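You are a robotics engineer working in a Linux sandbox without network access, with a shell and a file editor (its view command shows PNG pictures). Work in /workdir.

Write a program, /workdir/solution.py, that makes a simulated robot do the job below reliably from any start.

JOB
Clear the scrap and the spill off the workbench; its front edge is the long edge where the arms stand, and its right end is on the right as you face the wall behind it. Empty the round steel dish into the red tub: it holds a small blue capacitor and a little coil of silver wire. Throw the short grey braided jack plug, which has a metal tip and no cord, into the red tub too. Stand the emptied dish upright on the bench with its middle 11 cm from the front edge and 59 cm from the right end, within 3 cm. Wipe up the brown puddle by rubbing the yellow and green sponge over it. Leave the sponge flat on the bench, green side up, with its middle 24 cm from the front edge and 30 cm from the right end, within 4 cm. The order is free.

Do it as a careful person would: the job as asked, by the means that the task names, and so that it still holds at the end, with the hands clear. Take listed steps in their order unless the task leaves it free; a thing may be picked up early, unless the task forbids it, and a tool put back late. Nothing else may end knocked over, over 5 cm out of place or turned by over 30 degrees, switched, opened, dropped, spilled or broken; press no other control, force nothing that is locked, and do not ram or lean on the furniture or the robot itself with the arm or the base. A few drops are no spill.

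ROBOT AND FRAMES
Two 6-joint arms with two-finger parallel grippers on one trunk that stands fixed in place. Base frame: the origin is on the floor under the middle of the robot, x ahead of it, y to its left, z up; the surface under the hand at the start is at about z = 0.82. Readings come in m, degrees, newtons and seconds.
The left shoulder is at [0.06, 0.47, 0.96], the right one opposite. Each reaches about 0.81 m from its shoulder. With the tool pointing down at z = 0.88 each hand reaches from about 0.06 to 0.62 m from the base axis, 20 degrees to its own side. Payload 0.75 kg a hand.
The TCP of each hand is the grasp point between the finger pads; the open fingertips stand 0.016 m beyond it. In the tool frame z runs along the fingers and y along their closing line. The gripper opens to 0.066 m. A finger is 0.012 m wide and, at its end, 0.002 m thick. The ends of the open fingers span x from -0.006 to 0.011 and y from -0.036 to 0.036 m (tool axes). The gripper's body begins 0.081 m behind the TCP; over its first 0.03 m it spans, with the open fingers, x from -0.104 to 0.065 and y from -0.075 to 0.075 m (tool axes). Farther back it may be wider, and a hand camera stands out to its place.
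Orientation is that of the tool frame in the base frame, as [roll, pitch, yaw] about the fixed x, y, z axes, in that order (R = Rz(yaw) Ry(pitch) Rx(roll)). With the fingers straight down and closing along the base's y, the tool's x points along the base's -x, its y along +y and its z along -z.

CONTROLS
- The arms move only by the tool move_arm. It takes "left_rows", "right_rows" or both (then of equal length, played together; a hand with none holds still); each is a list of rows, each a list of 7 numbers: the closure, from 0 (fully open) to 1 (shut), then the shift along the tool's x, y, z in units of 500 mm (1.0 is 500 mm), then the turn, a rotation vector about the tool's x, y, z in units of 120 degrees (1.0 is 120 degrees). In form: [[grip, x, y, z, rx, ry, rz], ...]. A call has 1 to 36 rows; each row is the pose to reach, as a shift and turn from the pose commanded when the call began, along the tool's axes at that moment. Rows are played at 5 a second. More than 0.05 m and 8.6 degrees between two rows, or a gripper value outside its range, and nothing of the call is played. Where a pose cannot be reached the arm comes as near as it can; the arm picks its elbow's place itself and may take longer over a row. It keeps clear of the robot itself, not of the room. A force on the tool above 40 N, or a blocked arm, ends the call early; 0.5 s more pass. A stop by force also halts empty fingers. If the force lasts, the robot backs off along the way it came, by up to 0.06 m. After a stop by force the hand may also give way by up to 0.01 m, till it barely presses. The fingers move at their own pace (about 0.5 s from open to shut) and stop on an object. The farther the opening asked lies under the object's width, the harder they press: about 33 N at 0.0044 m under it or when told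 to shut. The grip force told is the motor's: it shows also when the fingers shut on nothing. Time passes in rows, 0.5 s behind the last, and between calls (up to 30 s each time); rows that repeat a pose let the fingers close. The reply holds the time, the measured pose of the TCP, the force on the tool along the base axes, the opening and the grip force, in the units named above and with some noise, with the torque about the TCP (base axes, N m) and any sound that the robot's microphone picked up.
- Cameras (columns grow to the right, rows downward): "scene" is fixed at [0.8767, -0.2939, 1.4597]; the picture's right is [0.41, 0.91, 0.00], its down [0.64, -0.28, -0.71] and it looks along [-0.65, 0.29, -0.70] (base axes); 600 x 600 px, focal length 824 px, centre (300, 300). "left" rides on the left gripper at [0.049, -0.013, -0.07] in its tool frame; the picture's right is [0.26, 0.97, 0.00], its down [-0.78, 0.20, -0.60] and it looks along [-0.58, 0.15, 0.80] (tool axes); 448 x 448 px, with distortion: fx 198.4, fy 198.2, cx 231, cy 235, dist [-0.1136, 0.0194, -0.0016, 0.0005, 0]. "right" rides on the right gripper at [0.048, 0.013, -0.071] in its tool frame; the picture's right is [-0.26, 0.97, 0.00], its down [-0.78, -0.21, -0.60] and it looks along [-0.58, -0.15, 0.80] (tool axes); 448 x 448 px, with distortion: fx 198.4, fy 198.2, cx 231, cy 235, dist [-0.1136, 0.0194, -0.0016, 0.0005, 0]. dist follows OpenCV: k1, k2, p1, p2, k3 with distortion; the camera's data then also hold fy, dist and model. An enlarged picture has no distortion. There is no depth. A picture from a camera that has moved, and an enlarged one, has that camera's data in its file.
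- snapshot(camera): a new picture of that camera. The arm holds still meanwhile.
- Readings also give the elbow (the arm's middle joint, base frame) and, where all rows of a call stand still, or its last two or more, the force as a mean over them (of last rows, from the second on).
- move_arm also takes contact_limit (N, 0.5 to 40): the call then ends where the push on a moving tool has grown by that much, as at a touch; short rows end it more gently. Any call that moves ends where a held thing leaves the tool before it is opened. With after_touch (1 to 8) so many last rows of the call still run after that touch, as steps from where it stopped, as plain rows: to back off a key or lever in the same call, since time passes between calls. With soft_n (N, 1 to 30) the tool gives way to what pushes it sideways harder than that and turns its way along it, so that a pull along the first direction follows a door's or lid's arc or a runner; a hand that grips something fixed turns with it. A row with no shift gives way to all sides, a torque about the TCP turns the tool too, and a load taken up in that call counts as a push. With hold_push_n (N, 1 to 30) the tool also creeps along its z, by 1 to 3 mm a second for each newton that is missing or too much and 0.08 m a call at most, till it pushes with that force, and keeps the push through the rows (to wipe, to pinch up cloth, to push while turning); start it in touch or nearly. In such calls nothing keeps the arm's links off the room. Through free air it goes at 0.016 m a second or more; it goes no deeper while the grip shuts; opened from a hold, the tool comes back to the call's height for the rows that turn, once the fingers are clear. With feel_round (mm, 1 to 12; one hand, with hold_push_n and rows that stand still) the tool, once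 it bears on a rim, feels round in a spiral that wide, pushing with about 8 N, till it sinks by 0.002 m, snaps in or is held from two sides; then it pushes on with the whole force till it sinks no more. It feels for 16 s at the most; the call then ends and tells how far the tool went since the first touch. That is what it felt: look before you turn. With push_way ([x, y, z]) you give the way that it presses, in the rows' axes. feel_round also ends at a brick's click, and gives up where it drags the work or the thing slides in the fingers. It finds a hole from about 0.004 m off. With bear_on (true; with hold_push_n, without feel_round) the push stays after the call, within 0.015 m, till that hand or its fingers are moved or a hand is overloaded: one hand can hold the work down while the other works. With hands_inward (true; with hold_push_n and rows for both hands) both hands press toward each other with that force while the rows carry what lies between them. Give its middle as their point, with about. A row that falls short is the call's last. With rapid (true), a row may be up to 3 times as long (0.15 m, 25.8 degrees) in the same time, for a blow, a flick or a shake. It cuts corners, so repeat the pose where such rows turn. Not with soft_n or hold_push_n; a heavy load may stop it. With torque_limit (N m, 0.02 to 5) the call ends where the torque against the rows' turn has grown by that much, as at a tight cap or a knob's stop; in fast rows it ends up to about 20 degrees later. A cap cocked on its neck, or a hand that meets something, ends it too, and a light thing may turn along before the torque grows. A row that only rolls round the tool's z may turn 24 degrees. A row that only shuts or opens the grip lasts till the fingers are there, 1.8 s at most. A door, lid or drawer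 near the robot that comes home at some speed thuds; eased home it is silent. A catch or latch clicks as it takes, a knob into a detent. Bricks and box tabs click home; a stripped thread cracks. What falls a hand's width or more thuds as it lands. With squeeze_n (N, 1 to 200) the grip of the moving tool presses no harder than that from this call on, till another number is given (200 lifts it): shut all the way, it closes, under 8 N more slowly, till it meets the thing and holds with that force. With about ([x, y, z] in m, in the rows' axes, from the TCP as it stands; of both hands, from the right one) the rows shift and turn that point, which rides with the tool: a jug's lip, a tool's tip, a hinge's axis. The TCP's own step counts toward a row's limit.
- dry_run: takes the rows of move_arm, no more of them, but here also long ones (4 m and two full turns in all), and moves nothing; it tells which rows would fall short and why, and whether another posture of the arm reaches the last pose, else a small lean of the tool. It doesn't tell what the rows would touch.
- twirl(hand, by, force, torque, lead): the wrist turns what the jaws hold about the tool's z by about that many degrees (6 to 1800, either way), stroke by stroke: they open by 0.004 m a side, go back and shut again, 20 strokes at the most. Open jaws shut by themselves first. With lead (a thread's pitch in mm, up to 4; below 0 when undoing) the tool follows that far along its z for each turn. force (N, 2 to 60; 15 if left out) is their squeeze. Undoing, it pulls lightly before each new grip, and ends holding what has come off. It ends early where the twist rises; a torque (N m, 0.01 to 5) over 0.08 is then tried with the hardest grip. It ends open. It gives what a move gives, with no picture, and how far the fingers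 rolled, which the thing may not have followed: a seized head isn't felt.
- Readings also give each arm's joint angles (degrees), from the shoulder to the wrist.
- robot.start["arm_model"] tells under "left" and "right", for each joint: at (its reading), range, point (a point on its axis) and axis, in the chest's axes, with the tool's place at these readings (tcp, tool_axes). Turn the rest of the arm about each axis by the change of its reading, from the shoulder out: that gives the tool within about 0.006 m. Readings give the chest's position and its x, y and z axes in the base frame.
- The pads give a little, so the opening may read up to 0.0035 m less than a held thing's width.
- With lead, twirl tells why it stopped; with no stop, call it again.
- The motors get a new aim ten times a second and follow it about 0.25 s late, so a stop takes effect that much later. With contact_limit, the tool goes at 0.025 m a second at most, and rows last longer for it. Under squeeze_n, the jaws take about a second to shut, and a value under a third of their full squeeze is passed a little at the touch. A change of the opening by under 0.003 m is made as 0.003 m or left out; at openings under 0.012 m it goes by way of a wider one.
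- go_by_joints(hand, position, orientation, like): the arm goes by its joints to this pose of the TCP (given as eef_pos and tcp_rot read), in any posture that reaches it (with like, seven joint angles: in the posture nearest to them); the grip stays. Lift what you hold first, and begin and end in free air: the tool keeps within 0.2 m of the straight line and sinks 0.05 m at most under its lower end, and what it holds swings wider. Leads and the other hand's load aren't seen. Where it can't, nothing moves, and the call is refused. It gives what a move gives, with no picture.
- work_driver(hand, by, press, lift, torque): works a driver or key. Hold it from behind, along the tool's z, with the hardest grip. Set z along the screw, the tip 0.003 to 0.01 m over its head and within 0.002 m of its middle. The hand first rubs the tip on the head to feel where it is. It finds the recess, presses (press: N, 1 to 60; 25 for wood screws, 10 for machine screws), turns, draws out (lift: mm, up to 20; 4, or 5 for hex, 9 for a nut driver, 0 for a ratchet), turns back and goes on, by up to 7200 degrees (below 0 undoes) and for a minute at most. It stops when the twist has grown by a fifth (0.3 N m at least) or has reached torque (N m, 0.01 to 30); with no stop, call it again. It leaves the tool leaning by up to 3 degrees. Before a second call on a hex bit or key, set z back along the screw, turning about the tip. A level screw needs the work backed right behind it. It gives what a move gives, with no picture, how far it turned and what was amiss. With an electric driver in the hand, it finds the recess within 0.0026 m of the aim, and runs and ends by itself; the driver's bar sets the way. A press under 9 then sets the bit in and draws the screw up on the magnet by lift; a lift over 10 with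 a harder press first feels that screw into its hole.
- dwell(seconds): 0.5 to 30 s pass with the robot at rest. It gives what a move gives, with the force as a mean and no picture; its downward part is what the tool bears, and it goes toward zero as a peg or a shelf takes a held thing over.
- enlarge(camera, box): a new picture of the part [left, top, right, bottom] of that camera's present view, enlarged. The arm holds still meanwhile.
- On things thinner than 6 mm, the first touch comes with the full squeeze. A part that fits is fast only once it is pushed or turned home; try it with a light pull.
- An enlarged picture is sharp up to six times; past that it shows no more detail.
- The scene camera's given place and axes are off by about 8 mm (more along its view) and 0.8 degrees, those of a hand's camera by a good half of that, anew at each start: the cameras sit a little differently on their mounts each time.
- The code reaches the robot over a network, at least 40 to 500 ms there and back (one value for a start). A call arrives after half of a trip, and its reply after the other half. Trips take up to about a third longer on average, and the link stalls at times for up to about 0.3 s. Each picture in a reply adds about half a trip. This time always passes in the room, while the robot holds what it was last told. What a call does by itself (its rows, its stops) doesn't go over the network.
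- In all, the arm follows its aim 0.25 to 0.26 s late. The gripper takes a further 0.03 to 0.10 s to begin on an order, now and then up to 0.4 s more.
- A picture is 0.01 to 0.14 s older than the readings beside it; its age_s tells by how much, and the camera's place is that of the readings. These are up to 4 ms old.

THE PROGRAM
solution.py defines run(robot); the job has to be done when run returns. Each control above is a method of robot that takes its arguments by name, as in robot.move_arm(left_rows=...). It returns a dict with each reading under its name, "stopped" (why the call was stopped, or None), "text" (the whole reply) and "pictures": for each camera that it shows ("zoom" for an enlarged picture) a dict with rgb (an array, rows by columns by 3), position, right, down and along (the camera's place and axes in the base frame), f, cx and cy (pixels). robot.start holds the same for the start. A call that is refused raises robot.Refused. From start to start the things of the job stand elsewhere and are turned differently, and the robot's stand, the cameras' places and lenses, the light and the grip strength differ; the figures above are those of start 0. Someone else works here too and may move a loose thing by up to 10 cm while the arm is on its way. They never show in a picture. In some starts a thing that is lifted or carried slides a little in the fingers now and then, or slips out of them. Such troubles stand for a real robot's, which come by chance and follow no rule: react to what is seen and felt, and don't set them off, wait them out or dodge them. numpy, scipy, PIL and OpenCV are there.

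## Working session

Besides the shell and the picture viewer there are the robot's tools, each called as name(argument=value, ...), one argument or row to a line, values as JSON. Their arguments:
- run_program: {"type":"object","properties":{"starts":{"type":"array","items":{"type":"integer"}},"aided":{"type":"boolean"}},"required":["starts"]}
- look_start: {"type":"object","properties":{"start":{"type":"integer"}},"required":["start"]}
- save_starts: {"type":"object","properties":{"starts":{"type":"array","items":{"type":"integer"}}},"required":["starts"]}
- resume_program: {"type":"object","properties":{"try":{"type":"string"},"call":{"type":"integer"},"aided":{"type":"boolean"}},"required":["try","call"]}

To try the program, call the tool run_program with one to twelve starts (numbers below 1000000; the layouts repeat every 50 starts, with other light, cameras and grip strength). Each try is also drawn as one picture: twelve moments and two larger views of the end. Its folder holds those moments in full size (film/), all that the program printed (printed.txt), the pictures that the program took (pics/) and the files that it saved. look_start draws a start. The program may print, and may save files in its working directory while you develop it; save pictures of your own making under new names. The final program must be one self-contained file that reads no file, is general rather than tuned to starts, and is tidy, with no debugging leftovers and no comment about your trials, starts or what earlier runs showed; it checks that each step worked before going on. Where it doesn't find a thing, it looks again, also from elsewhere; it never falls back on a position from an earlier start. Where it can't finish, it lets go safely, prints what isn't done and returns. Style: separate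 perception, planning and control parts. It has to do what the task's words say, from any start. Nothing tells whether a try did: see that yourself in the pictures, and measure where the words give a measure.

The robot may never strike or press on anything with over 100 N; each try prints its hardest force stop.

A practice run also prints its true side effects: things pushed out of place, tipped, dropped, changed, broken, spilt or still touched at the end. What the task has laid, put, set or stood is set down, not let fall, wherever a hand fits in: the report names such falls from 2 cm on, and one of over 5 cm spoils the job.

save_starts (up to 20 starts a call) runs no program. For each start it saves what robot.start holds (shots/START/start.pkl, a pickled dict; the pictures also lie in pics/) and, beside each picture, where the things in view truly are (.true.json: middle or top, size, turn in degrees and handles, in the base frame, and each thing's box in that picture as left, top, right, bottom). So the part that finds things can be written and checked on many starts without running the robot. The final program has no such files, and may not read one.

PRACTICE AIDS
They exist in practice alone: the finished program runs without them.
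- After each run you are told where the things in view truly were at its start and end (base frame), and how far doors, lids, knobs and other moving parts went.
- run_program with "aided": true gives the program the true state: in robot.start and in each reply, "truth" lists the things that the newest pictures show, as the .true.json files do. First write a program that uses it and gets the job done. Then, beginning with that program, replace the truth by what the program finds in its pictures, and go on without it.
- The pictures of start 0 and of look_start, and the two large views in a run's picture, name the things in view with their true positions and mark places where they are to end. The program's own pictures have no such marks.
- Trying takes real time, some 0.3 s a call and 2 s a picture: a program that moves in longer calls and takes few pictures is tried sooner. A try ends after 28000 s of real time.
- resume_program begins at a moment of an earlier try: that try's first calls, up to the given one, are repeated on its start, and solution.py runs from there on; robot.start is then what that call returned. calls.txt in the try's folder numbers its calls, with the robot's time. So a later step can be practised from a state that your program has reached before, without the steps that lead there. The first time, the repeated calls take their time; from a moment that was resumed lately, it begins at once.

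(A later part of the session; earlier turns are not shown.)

View /workdir/dev/m1.png

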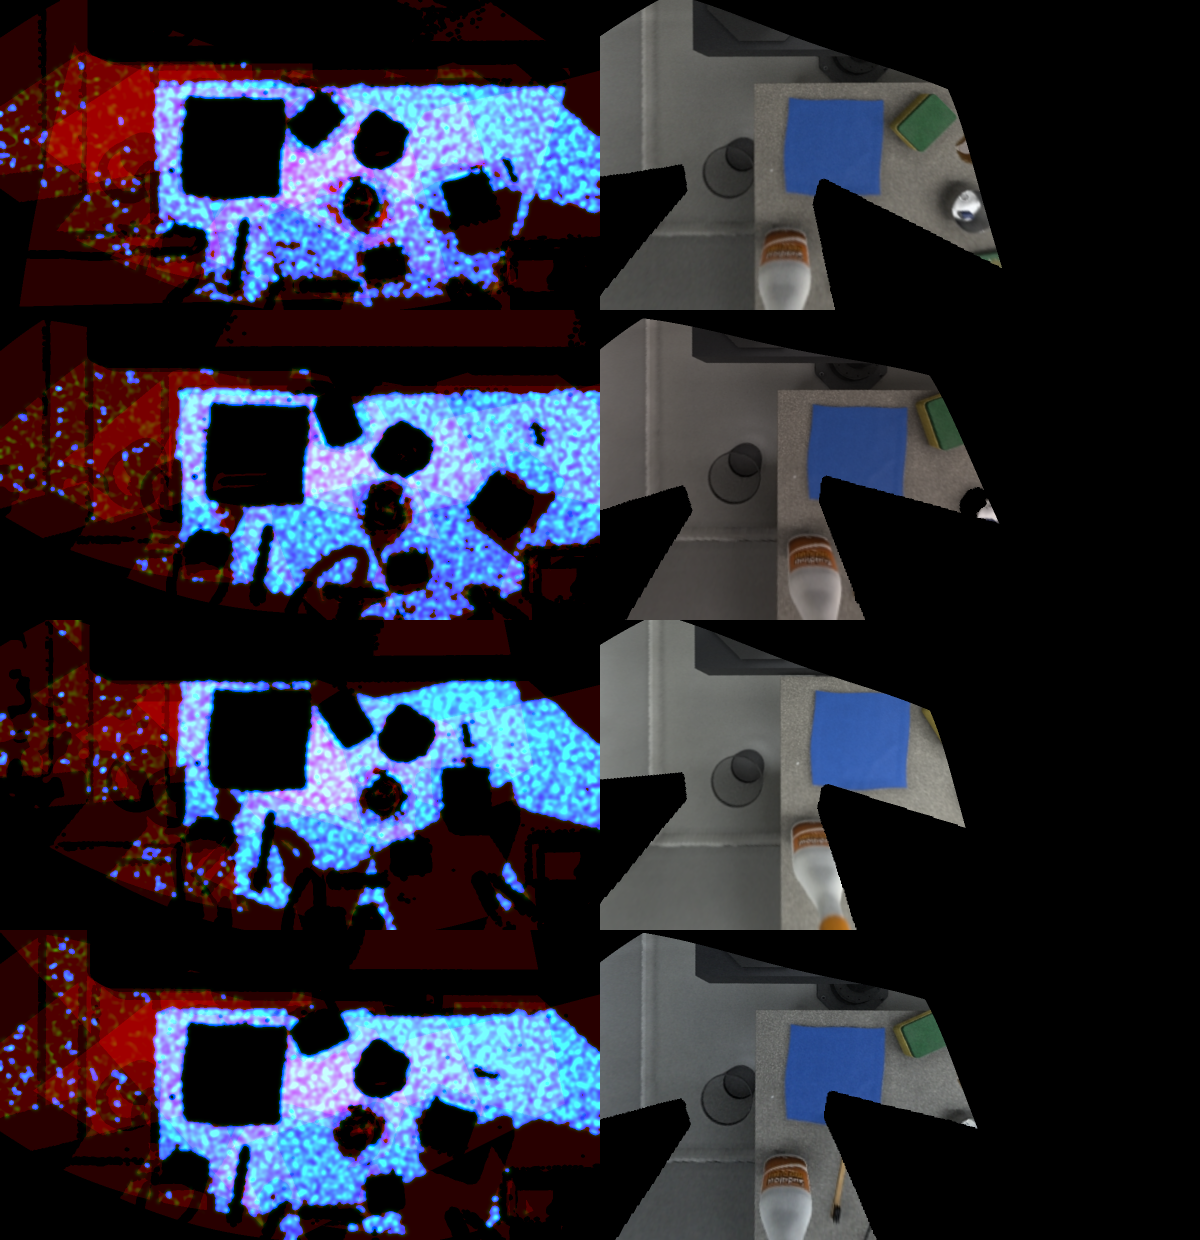

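```bash
cd /workdir; ls; wc -l src/*; cat dev/build.sh; cat src/00_head.py src/10_see.py
```

```text
dev
pics
runs
shots
solution.py
src
start0
  149 src/00_head.py
  350 src/10_see.py
  172 src/15_things.py
  352 src/20_plan.py
  135 src/30_control.py
  207 src/40_job.py
 1365 total
cd /workdir; if [ "$1" = final ]; then cat src/*.py > solution.py; else cat src/*.py dev/rec.py dev/tail.py > solution.py; fi; python -B -c "import solution"; rm -rf __pycache__
"""Clears a workbench with two arms: scrap into the tub, dish and sponge to their places, puddle wiped up.

Perception  matches the grain of the bench top between the cameras. That yields one map of the bench,
            the true pose of a hand from one picture, and the places of the things.
Planning    chooses hands, grasps and paths that are in reach and clear of the things on the bench.
Control     moves the hands to true poses.
Job         runs the steps and checks each one.

Lengths are in metres and angles in degrees, in the robot's base frame.
"""
import copy
from contextlib import suppress
from dataclasses import dataclass, replace
from functools import cached_property
from itertools import product

import cv2
import numpy as np
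from scipy.ndimage import map_coordinates
from scipy.optimize import least_squares, minimize
from scipy.spatial.transform import Rotation

BENCH_Z = 0.82
HANDS = ("left", "right")

# Goals: distance from the front edge, distance from the right end.
DISH_GOAL = (0.11, 0.59)
SPONGE_GOAL = (0.24, 0.30)


@dataclass(frozen=True)
class Shape:
    """An upright prism with rounded corners."""
    length: float
    width: float
    corner: float
    height: float


TUB = Shape(0.0895, 0.0895, 0.006, 0.055)
SPONGE = Shape(0.095, 0.065, 0.008, 0.031)
DISH = Shape(0.079, 0.079, 0.0395, 0.029)
PLUG = Shape(0.044, 0.007, 0.003, 0.007)
CAPACITOR = Shape(0.019, 0.0125, 0.002, 0.0125)
COIL = Shape(0.020, 0.014, 0.007, 0.006)

FULL_OPENING = 0.066
FINGERTIP = 0.016  # how far the fingertips stand beyond the TCP
X_AXIS, Y_AXIS, UP = np.eye(3)
FINGERS_DOWN = np.diag([-1.0, 1.0, -1.0])


class Failed(Exception):
    """A step could not be done."""


# ---------------------------------------------------------------- geometry

def turn(axis, degrees):
    """The rotation about an axis; either may be an array of many."""
    vectors = np.asarray(axis, float) * np.asarray(degrees, float)[..., None]
    return Rotation.from_rotvec(vectors.reshape(-1, 3), degrees=True).as_matrix().reshape(vectors.shape + (3,))


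def turn_between(a, b):
    """The rotation vector, in base axes, that takes orientation a to b."""
    return Rotation.from_matrix(b @ a.T).as_rotvec(degrees=True)


def wrapped(degrees):
    return (degrees + 180) % 360 - 180


def heading(degrees):
    return np.stack([np.cos(np.radians(degrees)), np.sin(np.radians(degrees))], -1)


def bearing(vector):
    return np.degrees(np.arctan2(vector[..., 1], vector[..., 0]))


def at_height(xy, height=0.0):
    """The point at this height over the bench."""
    xy = np.asarray(xy, float)[..., :2]
    return np.concatenate([xy, np.full(xy.shape[:-1] + (1,), BENCH_Z + height)], -1)


def distance(a, b):
    return float(np.linalg.norm(np.subtract(a, b)))


@dataclass(frozen=True, eq=False)
class Pose:
    """A position and an orientation, or arrays of many."""
    p: np.ndarray
    R: np.ndarray

    @classmethod
    def stack(cls, poses):
        return cls(np.array([pose.p for pose in poses]), np.array([pose.R for pose in poses]))

    def __getitem__(self, index):
        return Pose(self.p[index], self.R[index])

    def __matmul__(self, other):
        """Chains two poses, or carries points from this frame into its parent."""
        if isinstance(other, Pose):
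            return Pose(self.p + (self.R @ other.p[..., None])[..., 0], self.R @ other.R)
        return (self.p if self.p.ndim == 1 else self.p[..., None, :]) + other @ np.swapaxes(self.R, -1, -2)

    def inverse(self):
        return Pose(-self.R.T @ self.p, self.R.T)

    def raised(self, height):
        return self.shifted(height * UP)

    def shifted(self, shift):
        return Pose(self.p + shift, self.R)

    def nudged(self, change):
        """Shifted by the first three numbers and turned by the last three (radians)."""
        return Pose(self.p + change[:3], Rotation.from_rotvec(change[3:]).as_matrix() @ self.R)

    def toward(self, other, share):
        return Pose(self.p + share * (other.p - self.p), turn(turn_between(self.R, other.R), share) @ self.R)


@dataclass(frozen=True, eq=False)
class Thing:
    """A thing that rests on the bench; yaw is the heading of its length."""
    shape: Shape
    xy: np.ndarray
    yaw: float = 0.0

    @property
    def pose(self):
        return Pose(at_height(self.xy), turn(UP, self.yaw))

    def turned_like(self, other):
        """The same thing, its yaw given as near to the other's as a half turn allows."""
        return replace(self, yaw=other.yaw + (0 if self.shape is DISH else wrapped(2 * (self.yaw - other.yaw)) / 2))

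    def outside(self, points):
        """The signed distance of points from the footprint."""
        s = self.shape
        local = np.abs((np.asarray(points)[..., :2] - self.xy) @ heading(np.array([self.yaw, self.yaw + 90])).T)
        over = local - [s.length / 2 - s.corner, s.width / 2 - s.corner]
        return np.linalg.norm(np.maximum(over, 0), axis=-1) + np.minimum(over.max(-1), 0) - s.corner


# ---------------------------------------------------------------- perception: pictures

# Hue range and least chroma, relative to the colour of the bench.
COLOURS = {"red": (-20, 25, 0.22), "brown": (42, 74, 0.16), "yellow to green": (73, 172, 0.24),
           "green": (128, 172, 0.24), "blue": (212, 275, 0.20)}
WORK_AREA = (np.array([0.17, -0.45]), np.array([0.68, 0.50]))


def blur(image, sigma):
    return cv2.GaussianBlur(np.asarray(image, np.float32), (0, 0), sigma)


def masked_blur(image, mask, sigma):
    return blur(image * mask, sigma) / (blur(mask, sigma) + 1e-4)


def grown(mask, radius):
    """The mask dilated, or eroded for a negative radius."""
    kernel = cv2.getStructuringElement(cv2.MORPH_ELLIPSE, (2 * abs(radius) + 1,) * 2)
    return (cv2.dilate if radius > 0 else cv2.erode)(mask.astype(np.uint8), kernel) > 0


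def blobs(mask, least):
    """The connected parts of at least so many cells, the largest first."""
    count, labels, stats, _ = cv2.connectedComponentsWithStats(mask.astype(np.uint8))
    areas = stats[:, cv2.CC_STAT_AREA]
    return [labels == k for k in sorted(range(1, count), key=lambda k: -areas[k]) if areas[k] >= least]


def sample(image, uv):
    return map_coordinates(np.asarray(image, np.float32), np.moveaxis(uv[..., ::-1], -1, 0), order=1, mode="nearest")


class Grid:
    """Square cells on the bench; rows run along x and columns along y."""

    def __init__(self, low, high, step=0.001):
        self.step = step
        self.low = np.round(np.asarray(low, float) / step) * step
        self.shape = tuple(np.maximum(np.round((np.asarray(high) - self.low) / step).astype(int), 2))

    @classmethod
    def around(cls, xy, radius, step=0.001):
        return cls(np.asarray(xy[:2]) - radius, np.asarray(xy[:2]) + radius, step)

    def place(self, cell):
        return self.low + np.asarray(cell) * self.step

    def cell(self, xy):
        return (np.asarray(xy)[..., :2] - self.low) / self.step

    def points(self, height=0.0):
        return at_height(self.place(np.moveaxis(np.indices(self.shape), 0, -1)), height)


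class View:
    """A picture with its camera's pose. Colours are given relative to tint, the colour of the bench."""

    def __init__(self, picture, tint=None):
        self.rgb = np.asarray(picture["rgb"])
        axes = np.array([picture["right"], picture["down"], picture["along"]], float).T
        self.pose = Pose(np.array(picture["position"], float), Rotation.from_matrix(axes).as_matrix())
        self.focal = np.array([picture["f"], picture.get("fy", picture["f"])], float)
        self.centre = np.array([picture["cx"], picture["cy"]], float) - 0.5
        self.distortion = np.array(picture.get("dist", np.zeros(5)), float)
        self.fingers = np.zeros(self.rgb.shape[:2], bool)
        self.tint = self._bench_colour() if tint is None else tint

    def _bench_colour(self):
        uv = np.moveaxis(np.indices(self.rgb.shape[:2])[::-1, 3::6, 3::6], 0, -1).reshape(-1, 2)
        xy = self.on_plane(uv)[:, :2]
        colours = self.rgb[uv[:, 1], uv[:, 0]].astype(float) + 4
        pale = (colours.mean(1) > 62) & (colours.min(1) > 0.55 * colours.max(1))
        on_bench = pale & np.all((xy > (0.28, -0.4)) & (xy < (0.6, 0.45)), axis=1)
        return np.median(colours[on_bench if on_bench.sum() > 60 else slice(None)], axis=0)

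    def at(self, pose):
        view = copy.copy(self)
        view.pose = pose
        return view

    def project(self, points):
        q = (np.asarray(points) - self.pose.p) @ self.pose.R
        x, y = np.clip(np.moveaxis(q[..., :2] / np.maximum(q[..., 2:], 1e-4), -1, 0), -5, 5)
        k1, k2, p1, p2, k3 = self.distortion
        r = x * x + y * y
        radial = 1 + r * (k1 + r * (k2 + r * k3))
        bent = [x * radial + 2 * p1 * x * y + p2 * (r + 2 * x * x), y * radial + p1 * (r + 2 * y * y) + 2 * p2 * x * y]
        return np.stack(bent, -1) * self.focal + self.centre

    def on_plane(self, uv, height=0.0):
        """Where the rays through these pixels meet the level plane at this height over the bench."""
        bent = ((np.asarray(uv, float) - self.centre) / self.focal).reshape(-1, 1, 2)
        steps = (cv2.TERM_CRITERIA_COUNT, 20, 0)
        flat = cv2.undistortPointsIter(bent, np.eye(3), self.distortion, None, None, steps).reshape(-1, 2)
        rays = np.c_[flat, np.ones(len(flat))] @ self.pose.R.T
        return self.pose.p + rays * ((BENCH_Z + height - self.pose.p[2]) / np.minimum(rays[:, 2:], -1e-3))

    def shows(self, uv):
        inside = np.all((uv > 1) & (uv < np.array(self.fingers.shape[::-1]) - 2), axis=-1)
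        return inside & (sample(self.fingers, uv) < 0.01)

    def plan(self, grid, height, *images):
        """Which cells of a level plane are in view, then each image as seen from above on that plane."""
        uv = self.project(grid.points(height)).astype(np.float32)
        middle = self.on_plane(np.array(self.fingers.shape[::-1]) / 2, height)[0]
        sigma = max(0.4 * grid.step / self.pixel_size(middle), 0.1)
        warped = [cv2.remap(blur(image, sigma), uv, None, cv2.INTER_LINEAR, borderMode=cv2.BORDER_REPLICATE)
                  for image in images]
        return self.shows(uv), *warped

    def pixel_size(self, points):
        """About how much of the bench one pixel covers at these points."""
        ray = np.asarray(points) - self.pose.p
        far = np.linalg.norm(ray, axis=-1)
        off_axis = np.maximum(ray @ self.pose.R[:, 2] / far, 0.05)
        return far / self.focal[0] * off_axis / np.sqrt(np.maximum(-ray[..., 2] / far, 0.01))

    @cached_property
    def light(self):
        return np.log((self.rgb.mean(-1, dtype=np.float32) + 4) / np.float32(self.tint.mean()))

    @cached_property
    def _hue_chroma(self):
        logs = np.log((blur(self.rgb, 0.7) + 4) / self.tint.astype(np.float32))
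        a, b = logs[..., 0] - logs[..., 1], logs[..., 1] - logs[..., 2]
        return (np.degrees(np.arctan2(b, a)) + 60) % 360 - 60, np.hypot(a, b)

    @property
    def chroma(self):
        return self._hue_chroma[1]

    @property
    def black(self):
        """Where the robot itself, or another black thing, may hide something."""
        return self.fingers | ((self.light < -0.7) & (self.chroma < 0.22))

    def colour(self, name):
        low, high, least = COLOURS[name]
        hue, chroma = self._hue_chroma
        return (hue > low) & (hue < high) & (chroma > least) & (self.light > -2.2) & ~self.fingers


# ---------------------------------------------------------------- perception: the bench and the cameras

def grain(view, grid):
    """The speckle of the bare bench at unit contrast, and the cells in which it shows."""
    seen, light, chroma = view.plan(grid, 0.0, view.light, view.chroma)
    smooth = blur(light, 2.0)
    other = ~seen | (blur(chroma, 1.5) > 0.15) | (smooth < -0.8) | (np.abs(smooth - blur(light, 5.0)) > 0.06)
    bare = ~grown(other, 3) & (view.pixel_size(grid.points()) < 0.003)
    speckle = (blur(light, 1.0) - masked_blur(light, bare, 4.0)) * bare
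    contrast = np.sqrt(masked_blur(speckle ** 2, bare, 10))
    bare &= contrast > 0.003
    return np.clip(speckle / (contrast + 1e-4), -2.5, 2.5) * bare, bare


class BenchMap:
    """The grain of the bench top, against which a picture's true camera pose is found."""
    PATCH = 16

    def __init__(self):
        self.grid = Grid((0.02, -0.80), (0.86, 0.70))
        self.grain = np.zeros(self.grid.shape, np.float32)
        self.known = np.zeros(self.grid.shape, bool)

    def add(self, view, renew=False):
        speckle, bare = grain(view, self.grid)
        new = bare if renew else bare & ~self.known
        self.grain[new] = speckle[new]
        self.known |= new

    def _matches(self, view, search):
        """Middles of patches where the view puts them, and where the map has them."""
        half, reach = self.PATCH, self.PATCH + search
        span, margin = min(0.42, 2.2 * (view.pose.p[2] - BENCH_Z)), (search + 2) * self.grid.step
        grid = Grid(np.maximum(view.pose.p[:2] - span, self.grid.low + margin),
                    np.minimum(view.pose.p[:2] + span, self.grid.place(self.grid.shape) - margin))
        speckle, bare = grain(view, grid)
        top, left = np.round(self.grid.cell(grid.low)).astype(int)
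        known = self.known[top:top + bare.shape[0], left:left + bare.shape[1]]
        size = (2 * half + 1,) * 2
        usable = (cv2.blur(bare.astype(np.float32), size) > 0.65) & (cv2.blur(known.astype(np.float32), size) > 0.5)
        usable[:half] = usable[-half - 1:] = usable[:, :half] = usable[:, -half - 1:] = False
        stride = max(7, int(np.sqrt(usable.sum() / 70)))
        pairs = []
        for r, c in np.argwhere(usable[::stride, ::stride]) * stride:
            area = self.grain[top + r - reach:top + r + reach + 1, left + c - reach:left + c + reach + 1]
            patch = speckle[r - half:r + half + 1, c - half:c + half + 1]
            score = cv2.matchTemplate(area, patch, cv2.TM_CCORR) / patch.size
            i, j = np.unravel_index(score.argmax(), score.shape)
            if score[i, j] > 0.25 and 0 < i < 2 * search and 0 < j < 2 * search:
                sides = np.array([[score[i - 1, j], score[i + 1, j]], [score[i, j - 1], score[i, j + 1]]])
                peak = (i, j) + (sides[:, 0] - sides[:, 1]) / (2 * sides.sum(1) - 4 * score[i, j] - 1e-9)
                pairs.append([grid.place((r, c)), grid.place((r, c) + peak - search)])
        return np.array(pairs).reshape(-1, 2, 2).transpose(1, 0, 2)

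    def locate(self, guess, search=70):
        """The view at its true pose with its ties to the map (points, pixels), or None."""
        view = guess
        for cells, tolerance in ((search, 0.003), (10, 0.0015), (4, 0.001)):
            seen, mapped = self._matches(view, cells)
            fitting = cv2.findHomography(seen, mapped, cv2.RANSAC, tolerance, maxIters=4000)[1] if len(seen) > 9 else None
            if fitting is None or fitting.sum() < 10:
                return None
            fitting = fitting.ravel() > 0
            points, pixels = at_height(mapped[fitting]), view.project(at_height(seen[fitting]))

            def misfit(change):
                pixel_errors = guess.at(guess.pose.nudged(change)).project(points) - pixels
                return np.r_[pixel_errors.ravel() / 0.5, change[:3] / 0.015, change[3:] / 0.08]

            change = least_squares(misfit, np.zeros(6), x_scale=[0.01] * 3 + [0.05] * 3, loss="soft_l1").x
            if np.linalg.norm(change[:3]) > 0.09 or np.linalg.norm(change[3:]) > 0.22:
                return None
            view = guess.at(guess.pose.nudged(change))
        view.ties = points, pixels
        return view


def adjust_scene_camera(scene, hand_views):
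    """The scene camera's pose that agrees best with the hands' pictures and the arms' readings.

    hand_views holds, for each picture, the view as read, the TCP as read and the view located on the scene's map.
    """
    in_scene = [scene.project(located.ties[0]) for _, _, located in hand_views]

    def misfit(changes):
        changes = changes.reshape(-1, 6)
        camera = scene.at(scene.pose.nudged(changes[0]))
        errors = [changes[0, :3] @ scene.pose.R / (0.006, 0.006, 0.012), changes[0, 3:] / 0.01]
        for (read, tcp, located), uv, change in zip(hand_views, in_scene, changes[1:]):
            pose = located.pose.nudged(change)
            errors += [(located.at(pose).project(camera.on_plane(uv)) - located.ties[1]).ravel() / 0.3,
                       (pose @ (read.pose.inverse() @ tcp) - tcp) / (0.008, 0.008, 0.005),
                       turn_between(read.pose.R, pose.R) / 4]
        return np.concatenate(errors)

    count = len(hand_views) + 1
    fit = least_squares(misfit, np.zeros(6 * count), x_scale=0.01, loss="soft_l1", max_nfev=25)
    return scene.pose.nudged(fit.x[:6])


@dataclass(frozen=True, eq=False)
class BenchEdges:
    """The bench's front right corner, the way into the bench and the way along it."""
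    corner: np.ndarray
    inward: np.ndarray
    leftward: np.ndarray

    def place(self, from_front, from_right):
        return self.corner + from_front * self.inward + from_right * self.leftward

    def depth(self, xy):
        """How far points lie inside the nearer of the two edges."""
        offset = np.asarray(xy)[..., :2] - self.corner
        return np.minimum(offset @ self.inward, offset @ self.leftward)


def find_edges(views):
    """The bench's front and right edges, or None unless both show.

    The top is where located views agree on the grain; near its border, an edge is a straight step in all of them.
    """
    grid = Grid((0.08, -0.80), (0.70, 0.40))
    grains, bares = zip(*(grain(view, grid) for view in views))
    witnesses = np.sum(bares, axis=0)
    agreement = (np.sum(grains, axis=0) ** 2 - np.sum(np.square(grains), axis=0)) / np.maximum(witnesses * (witnesses - 1), 1)
    top = grown(grown(blur(agreement, 4) > 0.22, -4), 4)
    if top.sum() < 20000:
        return None
    row = np.argmax(top.sum(1) > 0.3 * top.sum(1).max())
    column = np.argmax(top[row:row + 250].sum(0) > 50)
    rough = grid.place((row, column))
    steps, shown = np.zeros((2, *grid.shape)), np.zeros(grid.shape)
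    for view in views:
        seen, light = view.plan(grid, 0.0, view.light)
        seen = grown(seen & (view.pixel_size(grid.points()) < 0.0035), -6)
        shown += seen
        for axis, sigmas in enumerate(((6, 1.3), (1.3, 6))):
            slope = np.gradient(cv2.GaussianBlur(light, (0, 0), sigmas[0], sigmaY=sigmas[1]), axis=axis)
            steps[axis] += seen * np.abs(slope) / (np.abs(slope) + 0.02)

    def best_line(axis, start, length, yaws):
        """The strength, yaw and offset of the best line near the one that runs from start."""
        lines = []
        for yaw in yaws:
            normal, along = heading(yaw + 90 * np.array([axis, 1 - axis]))
            offsets = (start + length / 2 * np.eye(2)[1 - axis]) @ normal + np.arange(-0.024, 0.015, 0.0005)
            points = offsets[:, None, None] * normal + (start @ along + np.arange(0.01, length, 0.004))[:, None] * along
            step, count = (sample(image, grid.cell(points)[..., ::-1]).mean(1) for image in (steps[axis], shown))
            strength = step / np.maximum(count, 1)
            lines.append((strength.max() - np.median(strength), yaw, offsets[strength.argmax()]))
        return max(lines)

    front_strength, yaw, front = best_line(0, rough, 0.75, np.arange(-4, 4.1, 0.1))
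    end_strength, _, end = best_line(1, rough, 0.2, [yaw])
    if min(front_strength, end_strength) < 0.15:
        return None
    inward, leftward = heading(yaw), heading(yaw + 90)
    return BenchEdges(front * inward + end * leftward, inward, leftward)


def finger_edges(opening, side):
    """Three edges of a finger's outline in the tool frame, as (from, to): lower edge, tip and outer ridge."""
    low, high = (np.array([x, side * opening / 2, FINGERTIP - 0.001]) for x in (-0.0042, 0.0054))
    outer = high + (0, side * 0.0019, 0)
    return [(low + 0.03 * np.array([-0.357, side * 0.102, -1]), low), (low, high),
            (outer, outer + 0.018 * np.array([0.2, side * 0.456, -1]))]


def calibrate_mount(view, mount, opening):
    """The camera's true pose in the tool frame, from the fingers' outline against the bench; None if it is unclear."""
    shares = np.linspace(0.1, 0.9, 9)[:, None]
    edges = [(a + shares * (b - a), side) for side in (-1, 1) for a, b in finger_edges(opening, side)]
    points = np.concatenate([edge for edge, _ in edges])
    outward = []
    for edge, side in edges:
        first, last = view.at(mount).project(edge[[0, -1]])
        outward += [side * np.array([last[1] - first[1], first[0] - last[0]]) / distance(first, last)] * len(edge)
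    outward = np.array(outward)

    def contrast(shifts, light, gap):
        uv = view.at(mount).project(points - np.reshape(shifts, (-1, 1, 3)))
        return np.clip(sample(light, uv + gap * outward) - sample(light, uv - gap * outward), -0.3, 1.0).mean(1)

    brightness = np.exp(view.light)
    shifts = np.moveaxis(np.mgrid[-12:13, -12:13, -12:13:2], 0, -1).reshape(-1, 3) * 0.001
    rough = shifts[contrast(shifts, blur(brightness, 1.2), 2.0).argmax()]
    sharp = blur(brightness, 0.6)
    fit = minimize(lambda shift: -contrast(shift, sharp, 1.0)[0], rough, method="Nelder-Mead",
                   options={"initial_simplex": rough + 0.001 * np.eye(4, 3), "xatol": 2e-5, "fatol": 1e-5})
    return mount.shifted(fit.x) if contrast(fit.x, sharp, 3.0)[0] > 0.35 else None


def finger_mask(view, mount, opening):
    """The pixels of a hand camera's view that its own fingers cover."""
    mask = np.zeros(view.rgb.shape[:2], np.uint8)
    for side in (-1, 1):
        (lower, low), _, (outer, ridge) = finger_edges(opening, side)
        root = [low + 2.6 * (lower - low), outer + 3.6 * (ridge - outer)]
        outline = np.concatenate([np.linspace(a, b, 12) for a, b in ((root[0], low), (outer, root[1]))])
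        uv = view.at(mount).project(outline)
        far = uv[[-1, 0]] + [[side * 900, 500], [0, 900]]
        cv2.fillPoly(mask, [np.round(np.r_[uv, far]).astype(np.int32)], 1)
    dark = [part for part in blobs(grown(view.black, -2), 400) if (part & (mask > 0)).any()]
    near = grown(mask, int(0.22 * view.focal[0])) if dark else False
    return grown((mask > 0) | (np.any(dark, axis=0) & near), 3)
```

```bash
cd /workdir; cat src/15_things.py
```

```text
# ---------------------------------------------------------------- perception: the things

def search_grid(near, radius, step=0.001):
    return Grid(*WORK_AREA, step) if near is None else Grid.around(near, radius, step)


def beyond_outline(view, thing, points):
    """How far points on the plane of a thing's top lie outside the thing's outline."""
    shape, eye = thing.shape, view.pose.p
    angles = np.arange(0, 360, 1.5)
    normals = heading(thing.yaw + angles)
    halves = np.array([shape.length, shape.width]) / 2 - shape.corner
    top = normals @ thing.xy + np.abs(heading(angles)) @ halves + shape.corner
    shrink = (eye[2] - BENCH_Z - shape.height) / (eye[2] - BENCH_Z - 0.0015)
    foot = normals @ eye[:2] + shrink * (top - normals @ eye[:2])
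    return (points[:, :2] @ normals.T - np.maximum(top, foot)).max(1)


def find_prism(view, shape, body, top, near, radius):
    """The prism whose outline fits a blob of the mask body best and whose top shows the mask top; or None."""
    grid = search_grid(near, radius + 0.11)
    seen, body, top, black = view.plan(grid, shape.height, body, top, view.black)
    open_view = grown(seen & ~grown(grown(black > 0.5, -6), 8), -1)
    best, best_score = None, 0.6
    for blob in blobs(grown(grown(seen & (blur(body, 0.8) > 0.5), 3), -3), 0.3e6 * shape.length * shape.width)[:4]:
        contours = cv2.findContours(blob.astype(np.uint8), cv2.RETR_EXTERNAL, cv2.CHAIN_APPROX_NONE)[0]
        cells = max(contours, key=len)[::2, 0, ::-1]
        points = grid.place(cells[open_view[tuple(cells.T)]])
        if len(points) < 40:
            continue
        middle = grid.place(np.argwhere(blob).mean(0))
        sharpness = max(0.001, view.pixel_size(at_height(middle)))

        def misfit(x):
            return np.r_[beyond_outline(view, Thing(shape, x[:2], x[2]), points) - x[3], 2 * x[3]]

        lean = (middle - view.pose.p[:2]) * shape.height / (view.pose.p[2] - BENCH_Z - shape.height)
        fits = [least_squares(misfit, [*(middle + lean / 2), yaw, 0], x_scale=[0.001, 0.001, 1, 0.001], loss="cauchy",
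                              f_scale=1.5 * sharpness, max_nfev=25, bounds=([-9, -9, -900, -0.003], [9, 9, 900, 0.003]))
                for yaw in range(0, 90 if shape.length == shape.width else 180, 22)]
        fit = min(fits, key=lambda fit: fit.cost)
        thing = Thing(shape, fit.x[:2], fit.x[2] % 180)
        on_outline = np.abs(fit.fun) < 0.0008 + sharpness
        face = (thing.outside(grid.points()) < -0.003) & open_view
        score = on_outline.sum() * 2 * grid.step / (shape.length + shape.width)
        if (face.sum() > 500 and top[face].mean() > 0.88 and on_outline.mean() > 0.6 and score > best_score
                and (near is None or distance(thing.xy, near) < radius)):
            best, best_score = thing, score
    return best


def find_tub(view, near=None, radius=0.15):
    red = view.colour("red")
    return find_prism(view, TUB, red, red | view.black, near, radius)


def find_sponge(view, near=None, radius=0.15):
    """The sponge, if it lies green side up."""
    return find_prism(view, SPONGE, view.colour("yellow to green"), view.colour("green"), near, radius)


def rim_strength(view, light, dish_poses):
    """For each pose of the dish's foot, how sharp an edge runs along its rim, and the share of the rim in view."""
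    spokes = np.c_[heading(np.arange(0, 360, 4.0)), np.zeros(90)]
    rings = np.array([spokes * (DISH.corner + gap) + DISH.height * UP for gap in (-0.0013, 0, 0.0013)])
    uv = view.project(np.array([pose @ rings for pose in dish_poses]))
    inner, middle, outer = np.moveaxis(sample(light, uv), 1, 0)
    shown = view.shows(uv[:, 1])
    edge = np.tanh((np.abs(inner - middle) + np.abs(outer - middle)) / 0.5) * shown
    return edge.sum(1) / np.maximum(shown.sum(1), 30), shown.mean(1)


def find_dish(view, near=None, radius=0.15):
    """The upright dish, by its round rim about a smooth, colourless inside; or None."""
    grid = search_grid(near, radius + 0.05)
    seen, light, chroma, black = view.plan(grid, DISH.height, view.light, view.chroma, view.black)
    usable = grown(seen, -2)
    dx, dy = np.gradient(blur(light, 0.9))
    slope = (dx + 1j * dy) ** 2
    edge = slope / (np.abs(slope) + 0.03 ** 2) * usable
    size = int(DISH.corner / grid.step) + 4
    offsets = np.add.outer(np.arange(-size, size + 1), 1j * np.arange(-size, size + 1))
    ring = np.exp(-0.5 * ((np.abs(offsets) - DISH.corner / grid.step) / 1.2) ** 2)
    radial = ring / ring.sum() * np.exp(2j * np.angle(offsets))
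    inside = np.abs(offsets) < DISH.corner / grid.step - 3

    def gather(image, kernel):
        return cv2.filter2D(np.float32(image), -1, np.float32(kernel), borderType=cv2.BORDER_CONSTANT)

    shown = gather(usable, ring / ring.sum())
    score = (gather(edge.real, radial.real) + gather(edge.imag, radial.imag)) / np.maximum(shown, 0.6)
    unlike_steel = gather(usable & ((chroma > 0.2) | (black > 0.5)), inside / inside.sum())
    gleam = gather(usable & (blur(light, 1.5) > 0.15), inside / inside.sum()) / np.maximum(shown, 0.4)
    score *= (unlike_steel < 0.3) & (gleam > 0.07) & (gleam < 0.8) & (shown > 0.4)
    if near is not None:
        score *= np.linalg.norm(grid.points()[..., :2] - near, axis=-1) < radius
    if score.max() < 0.27:
        return None
    xy = grid.place(np.unravel_index(score.argmax(), score.shape))
    trials = xy + np.moveaxis(np.mgrid[-6:7, -6:7], 0, -1).reshape(-1, 2) * 0.0003
    strength = rim_strength(view, view.light, [Thing(DISH, trial).pose for trial in trials])[0]
    return Thing(DISH, trials[strength.argmax()])


def strays(view, grid, height):
    """Small things that lie alone on the bench, as (Thing with its measured size, its cells)."""
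    seen, light, chroma, black = view.plan(grid, height, view.light, view.chroma, view.black)
    per_mm = 0.001 / grid.step
    large = blobs(grown((chroma > 0.2) | (black > 0.5), -int(2 * per_mm)), 350 * per_mm ** 2)
    usable = seen & ~grown(np.any(large, axis=0), int(4 * per_mm)) if large else seen
    ground = masked_blur(light, usable, 5 * per_mm)
    detail = blur(np.abs(blur(light, 0.7 * per_mm) - blur(light, 2 * per_mm)), 3 * per_mm)
    speckled = detail > 0.5 * np.median(detail[usable]) if usable.any() else usable
    for _ in range(2):
        oddness = np.sqrt(blur((blur(light, 0.5 * per_mm) - ground) ** 2 * usable, 1.3 * per_mm))
        usual = np.median(oddness[usable]) if usable.any() else 1.0
        odd = usable & (oddness > 0.045 + 1.7 * usual)
        ground = masked_blur(light, usable & ~grown(odd, int(per_mm)), 6 * per_mm)
    found = []
    for blob in blobs(grown(grown(odd, int(2 * per_mm)), -int(2 * per_mm)), 50 * per_mm ** 2):
        cells = np.argwhere(blob)
        if len(cells) > 1100 * per_mm ** 2:
            continue
        points = grid.place(cells)
        weights = np.minimum(oddness[blob], 0.3)
        axes = np.linalg.eigh(np.cov(points.T, aweights=weights))[1].T[::-1]
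        low, high = np.percentile(points @ axes.T, [1, 99], axis=0)
        middle = [(low[0] + high[0]) / 2, np.average(points @ axes[1], weights=weights)] @ axes
        thing = Thing(Shape(*(high - low), 0.0, 2 * height), middle, bearing(axes[0]))
        margin = 12 * int(per_mm)
        window = tuple(slice(max(a - margin, 0), b + margin) for a, b in zip(cells.min(0), cells.max(0)))
        around = grown(blob[window], 7 * int(per_mm)) & ~grown(blob[window], 2 * int(per_mm))
        if (usable & ~odd & speckled & (np.abs(ground) < 0.55))[window][around].mean() > 0.72:
            found.append((thing, blob, oddness[blob].mean(), np.median(chroma[blob])))
    return found


def find_plugs(view, near=None, radius=0.15):
    """Grey things of the plug's size that lie alone on the bench, the likeliest first."""
    fine = near is not None and view.pixel_size(at_height(near)) < 0.0008
    ranked = []
    for thing, _, oddness, chroma in strays(view, search_grid(near, radius + 0.04, 0.0005 if fine else 0.001), PLUG.height / 2):
        length, width = thing.shape.length, thing.shape.width
        if 0.026 < length < 0.054 and 0.007 < width < 0.024 and length > 1.9 * width and chroma < 0.2:
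            if near is None or distance(thing.xy, near) < radius:
                ranked.append((abs(length - PLUG.length) - 0.05 * min(oddness, 0.3), Thing(PLUG, thing.xy, thing.yaw)))
    return [thing for _, thing in sorted(ranked, key=lambda pair: pair[0])]


def find_puddle(view):
    """The places that the puddle covers, or None. Glints on it are filled in."""
    grid = Grid(*WORK_AREA)
    seen, brown = view.plan(grid, 0.0, view.colour("brown") & (view.light < -0.15))
    for blob in blobs(grown(grown(grown(seen & (brown > 0.5), -1), 6), -5), 700):
        hull = np.zeros(grid.shape, np.uint8)
        cv2.fillConvexPoly(hull, cv2.convexHull(np.argwhere(blob)[:, ::-1].astype(np.int32)), 1)
        if grown(hull, -14).any():
            return grid.place(np.argwhere(hull[::2, ::2]) * 2)
    return None



def find_capacitor(view, near, radius, floor=0.0):
    """The blue capacitor, lying at this height over the bench; or None."""
    grid = Grid.around(near, radius)
    seen, blue = view.plan(grid, floor + CAPACITOR.height / 2, view.colour("blue"))
    for blob in blobs(grown(grown(seen & (blue > 0.5), 2), -2), 70):
        points = grid.place(np.argwhere(blob))
        if len(points) < 700:
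            return Thing(CAPACITOR, points.mean(0), bearing(np.linalg.eigh(np.cov(points.T))[1][:, 1]))
    return None
```

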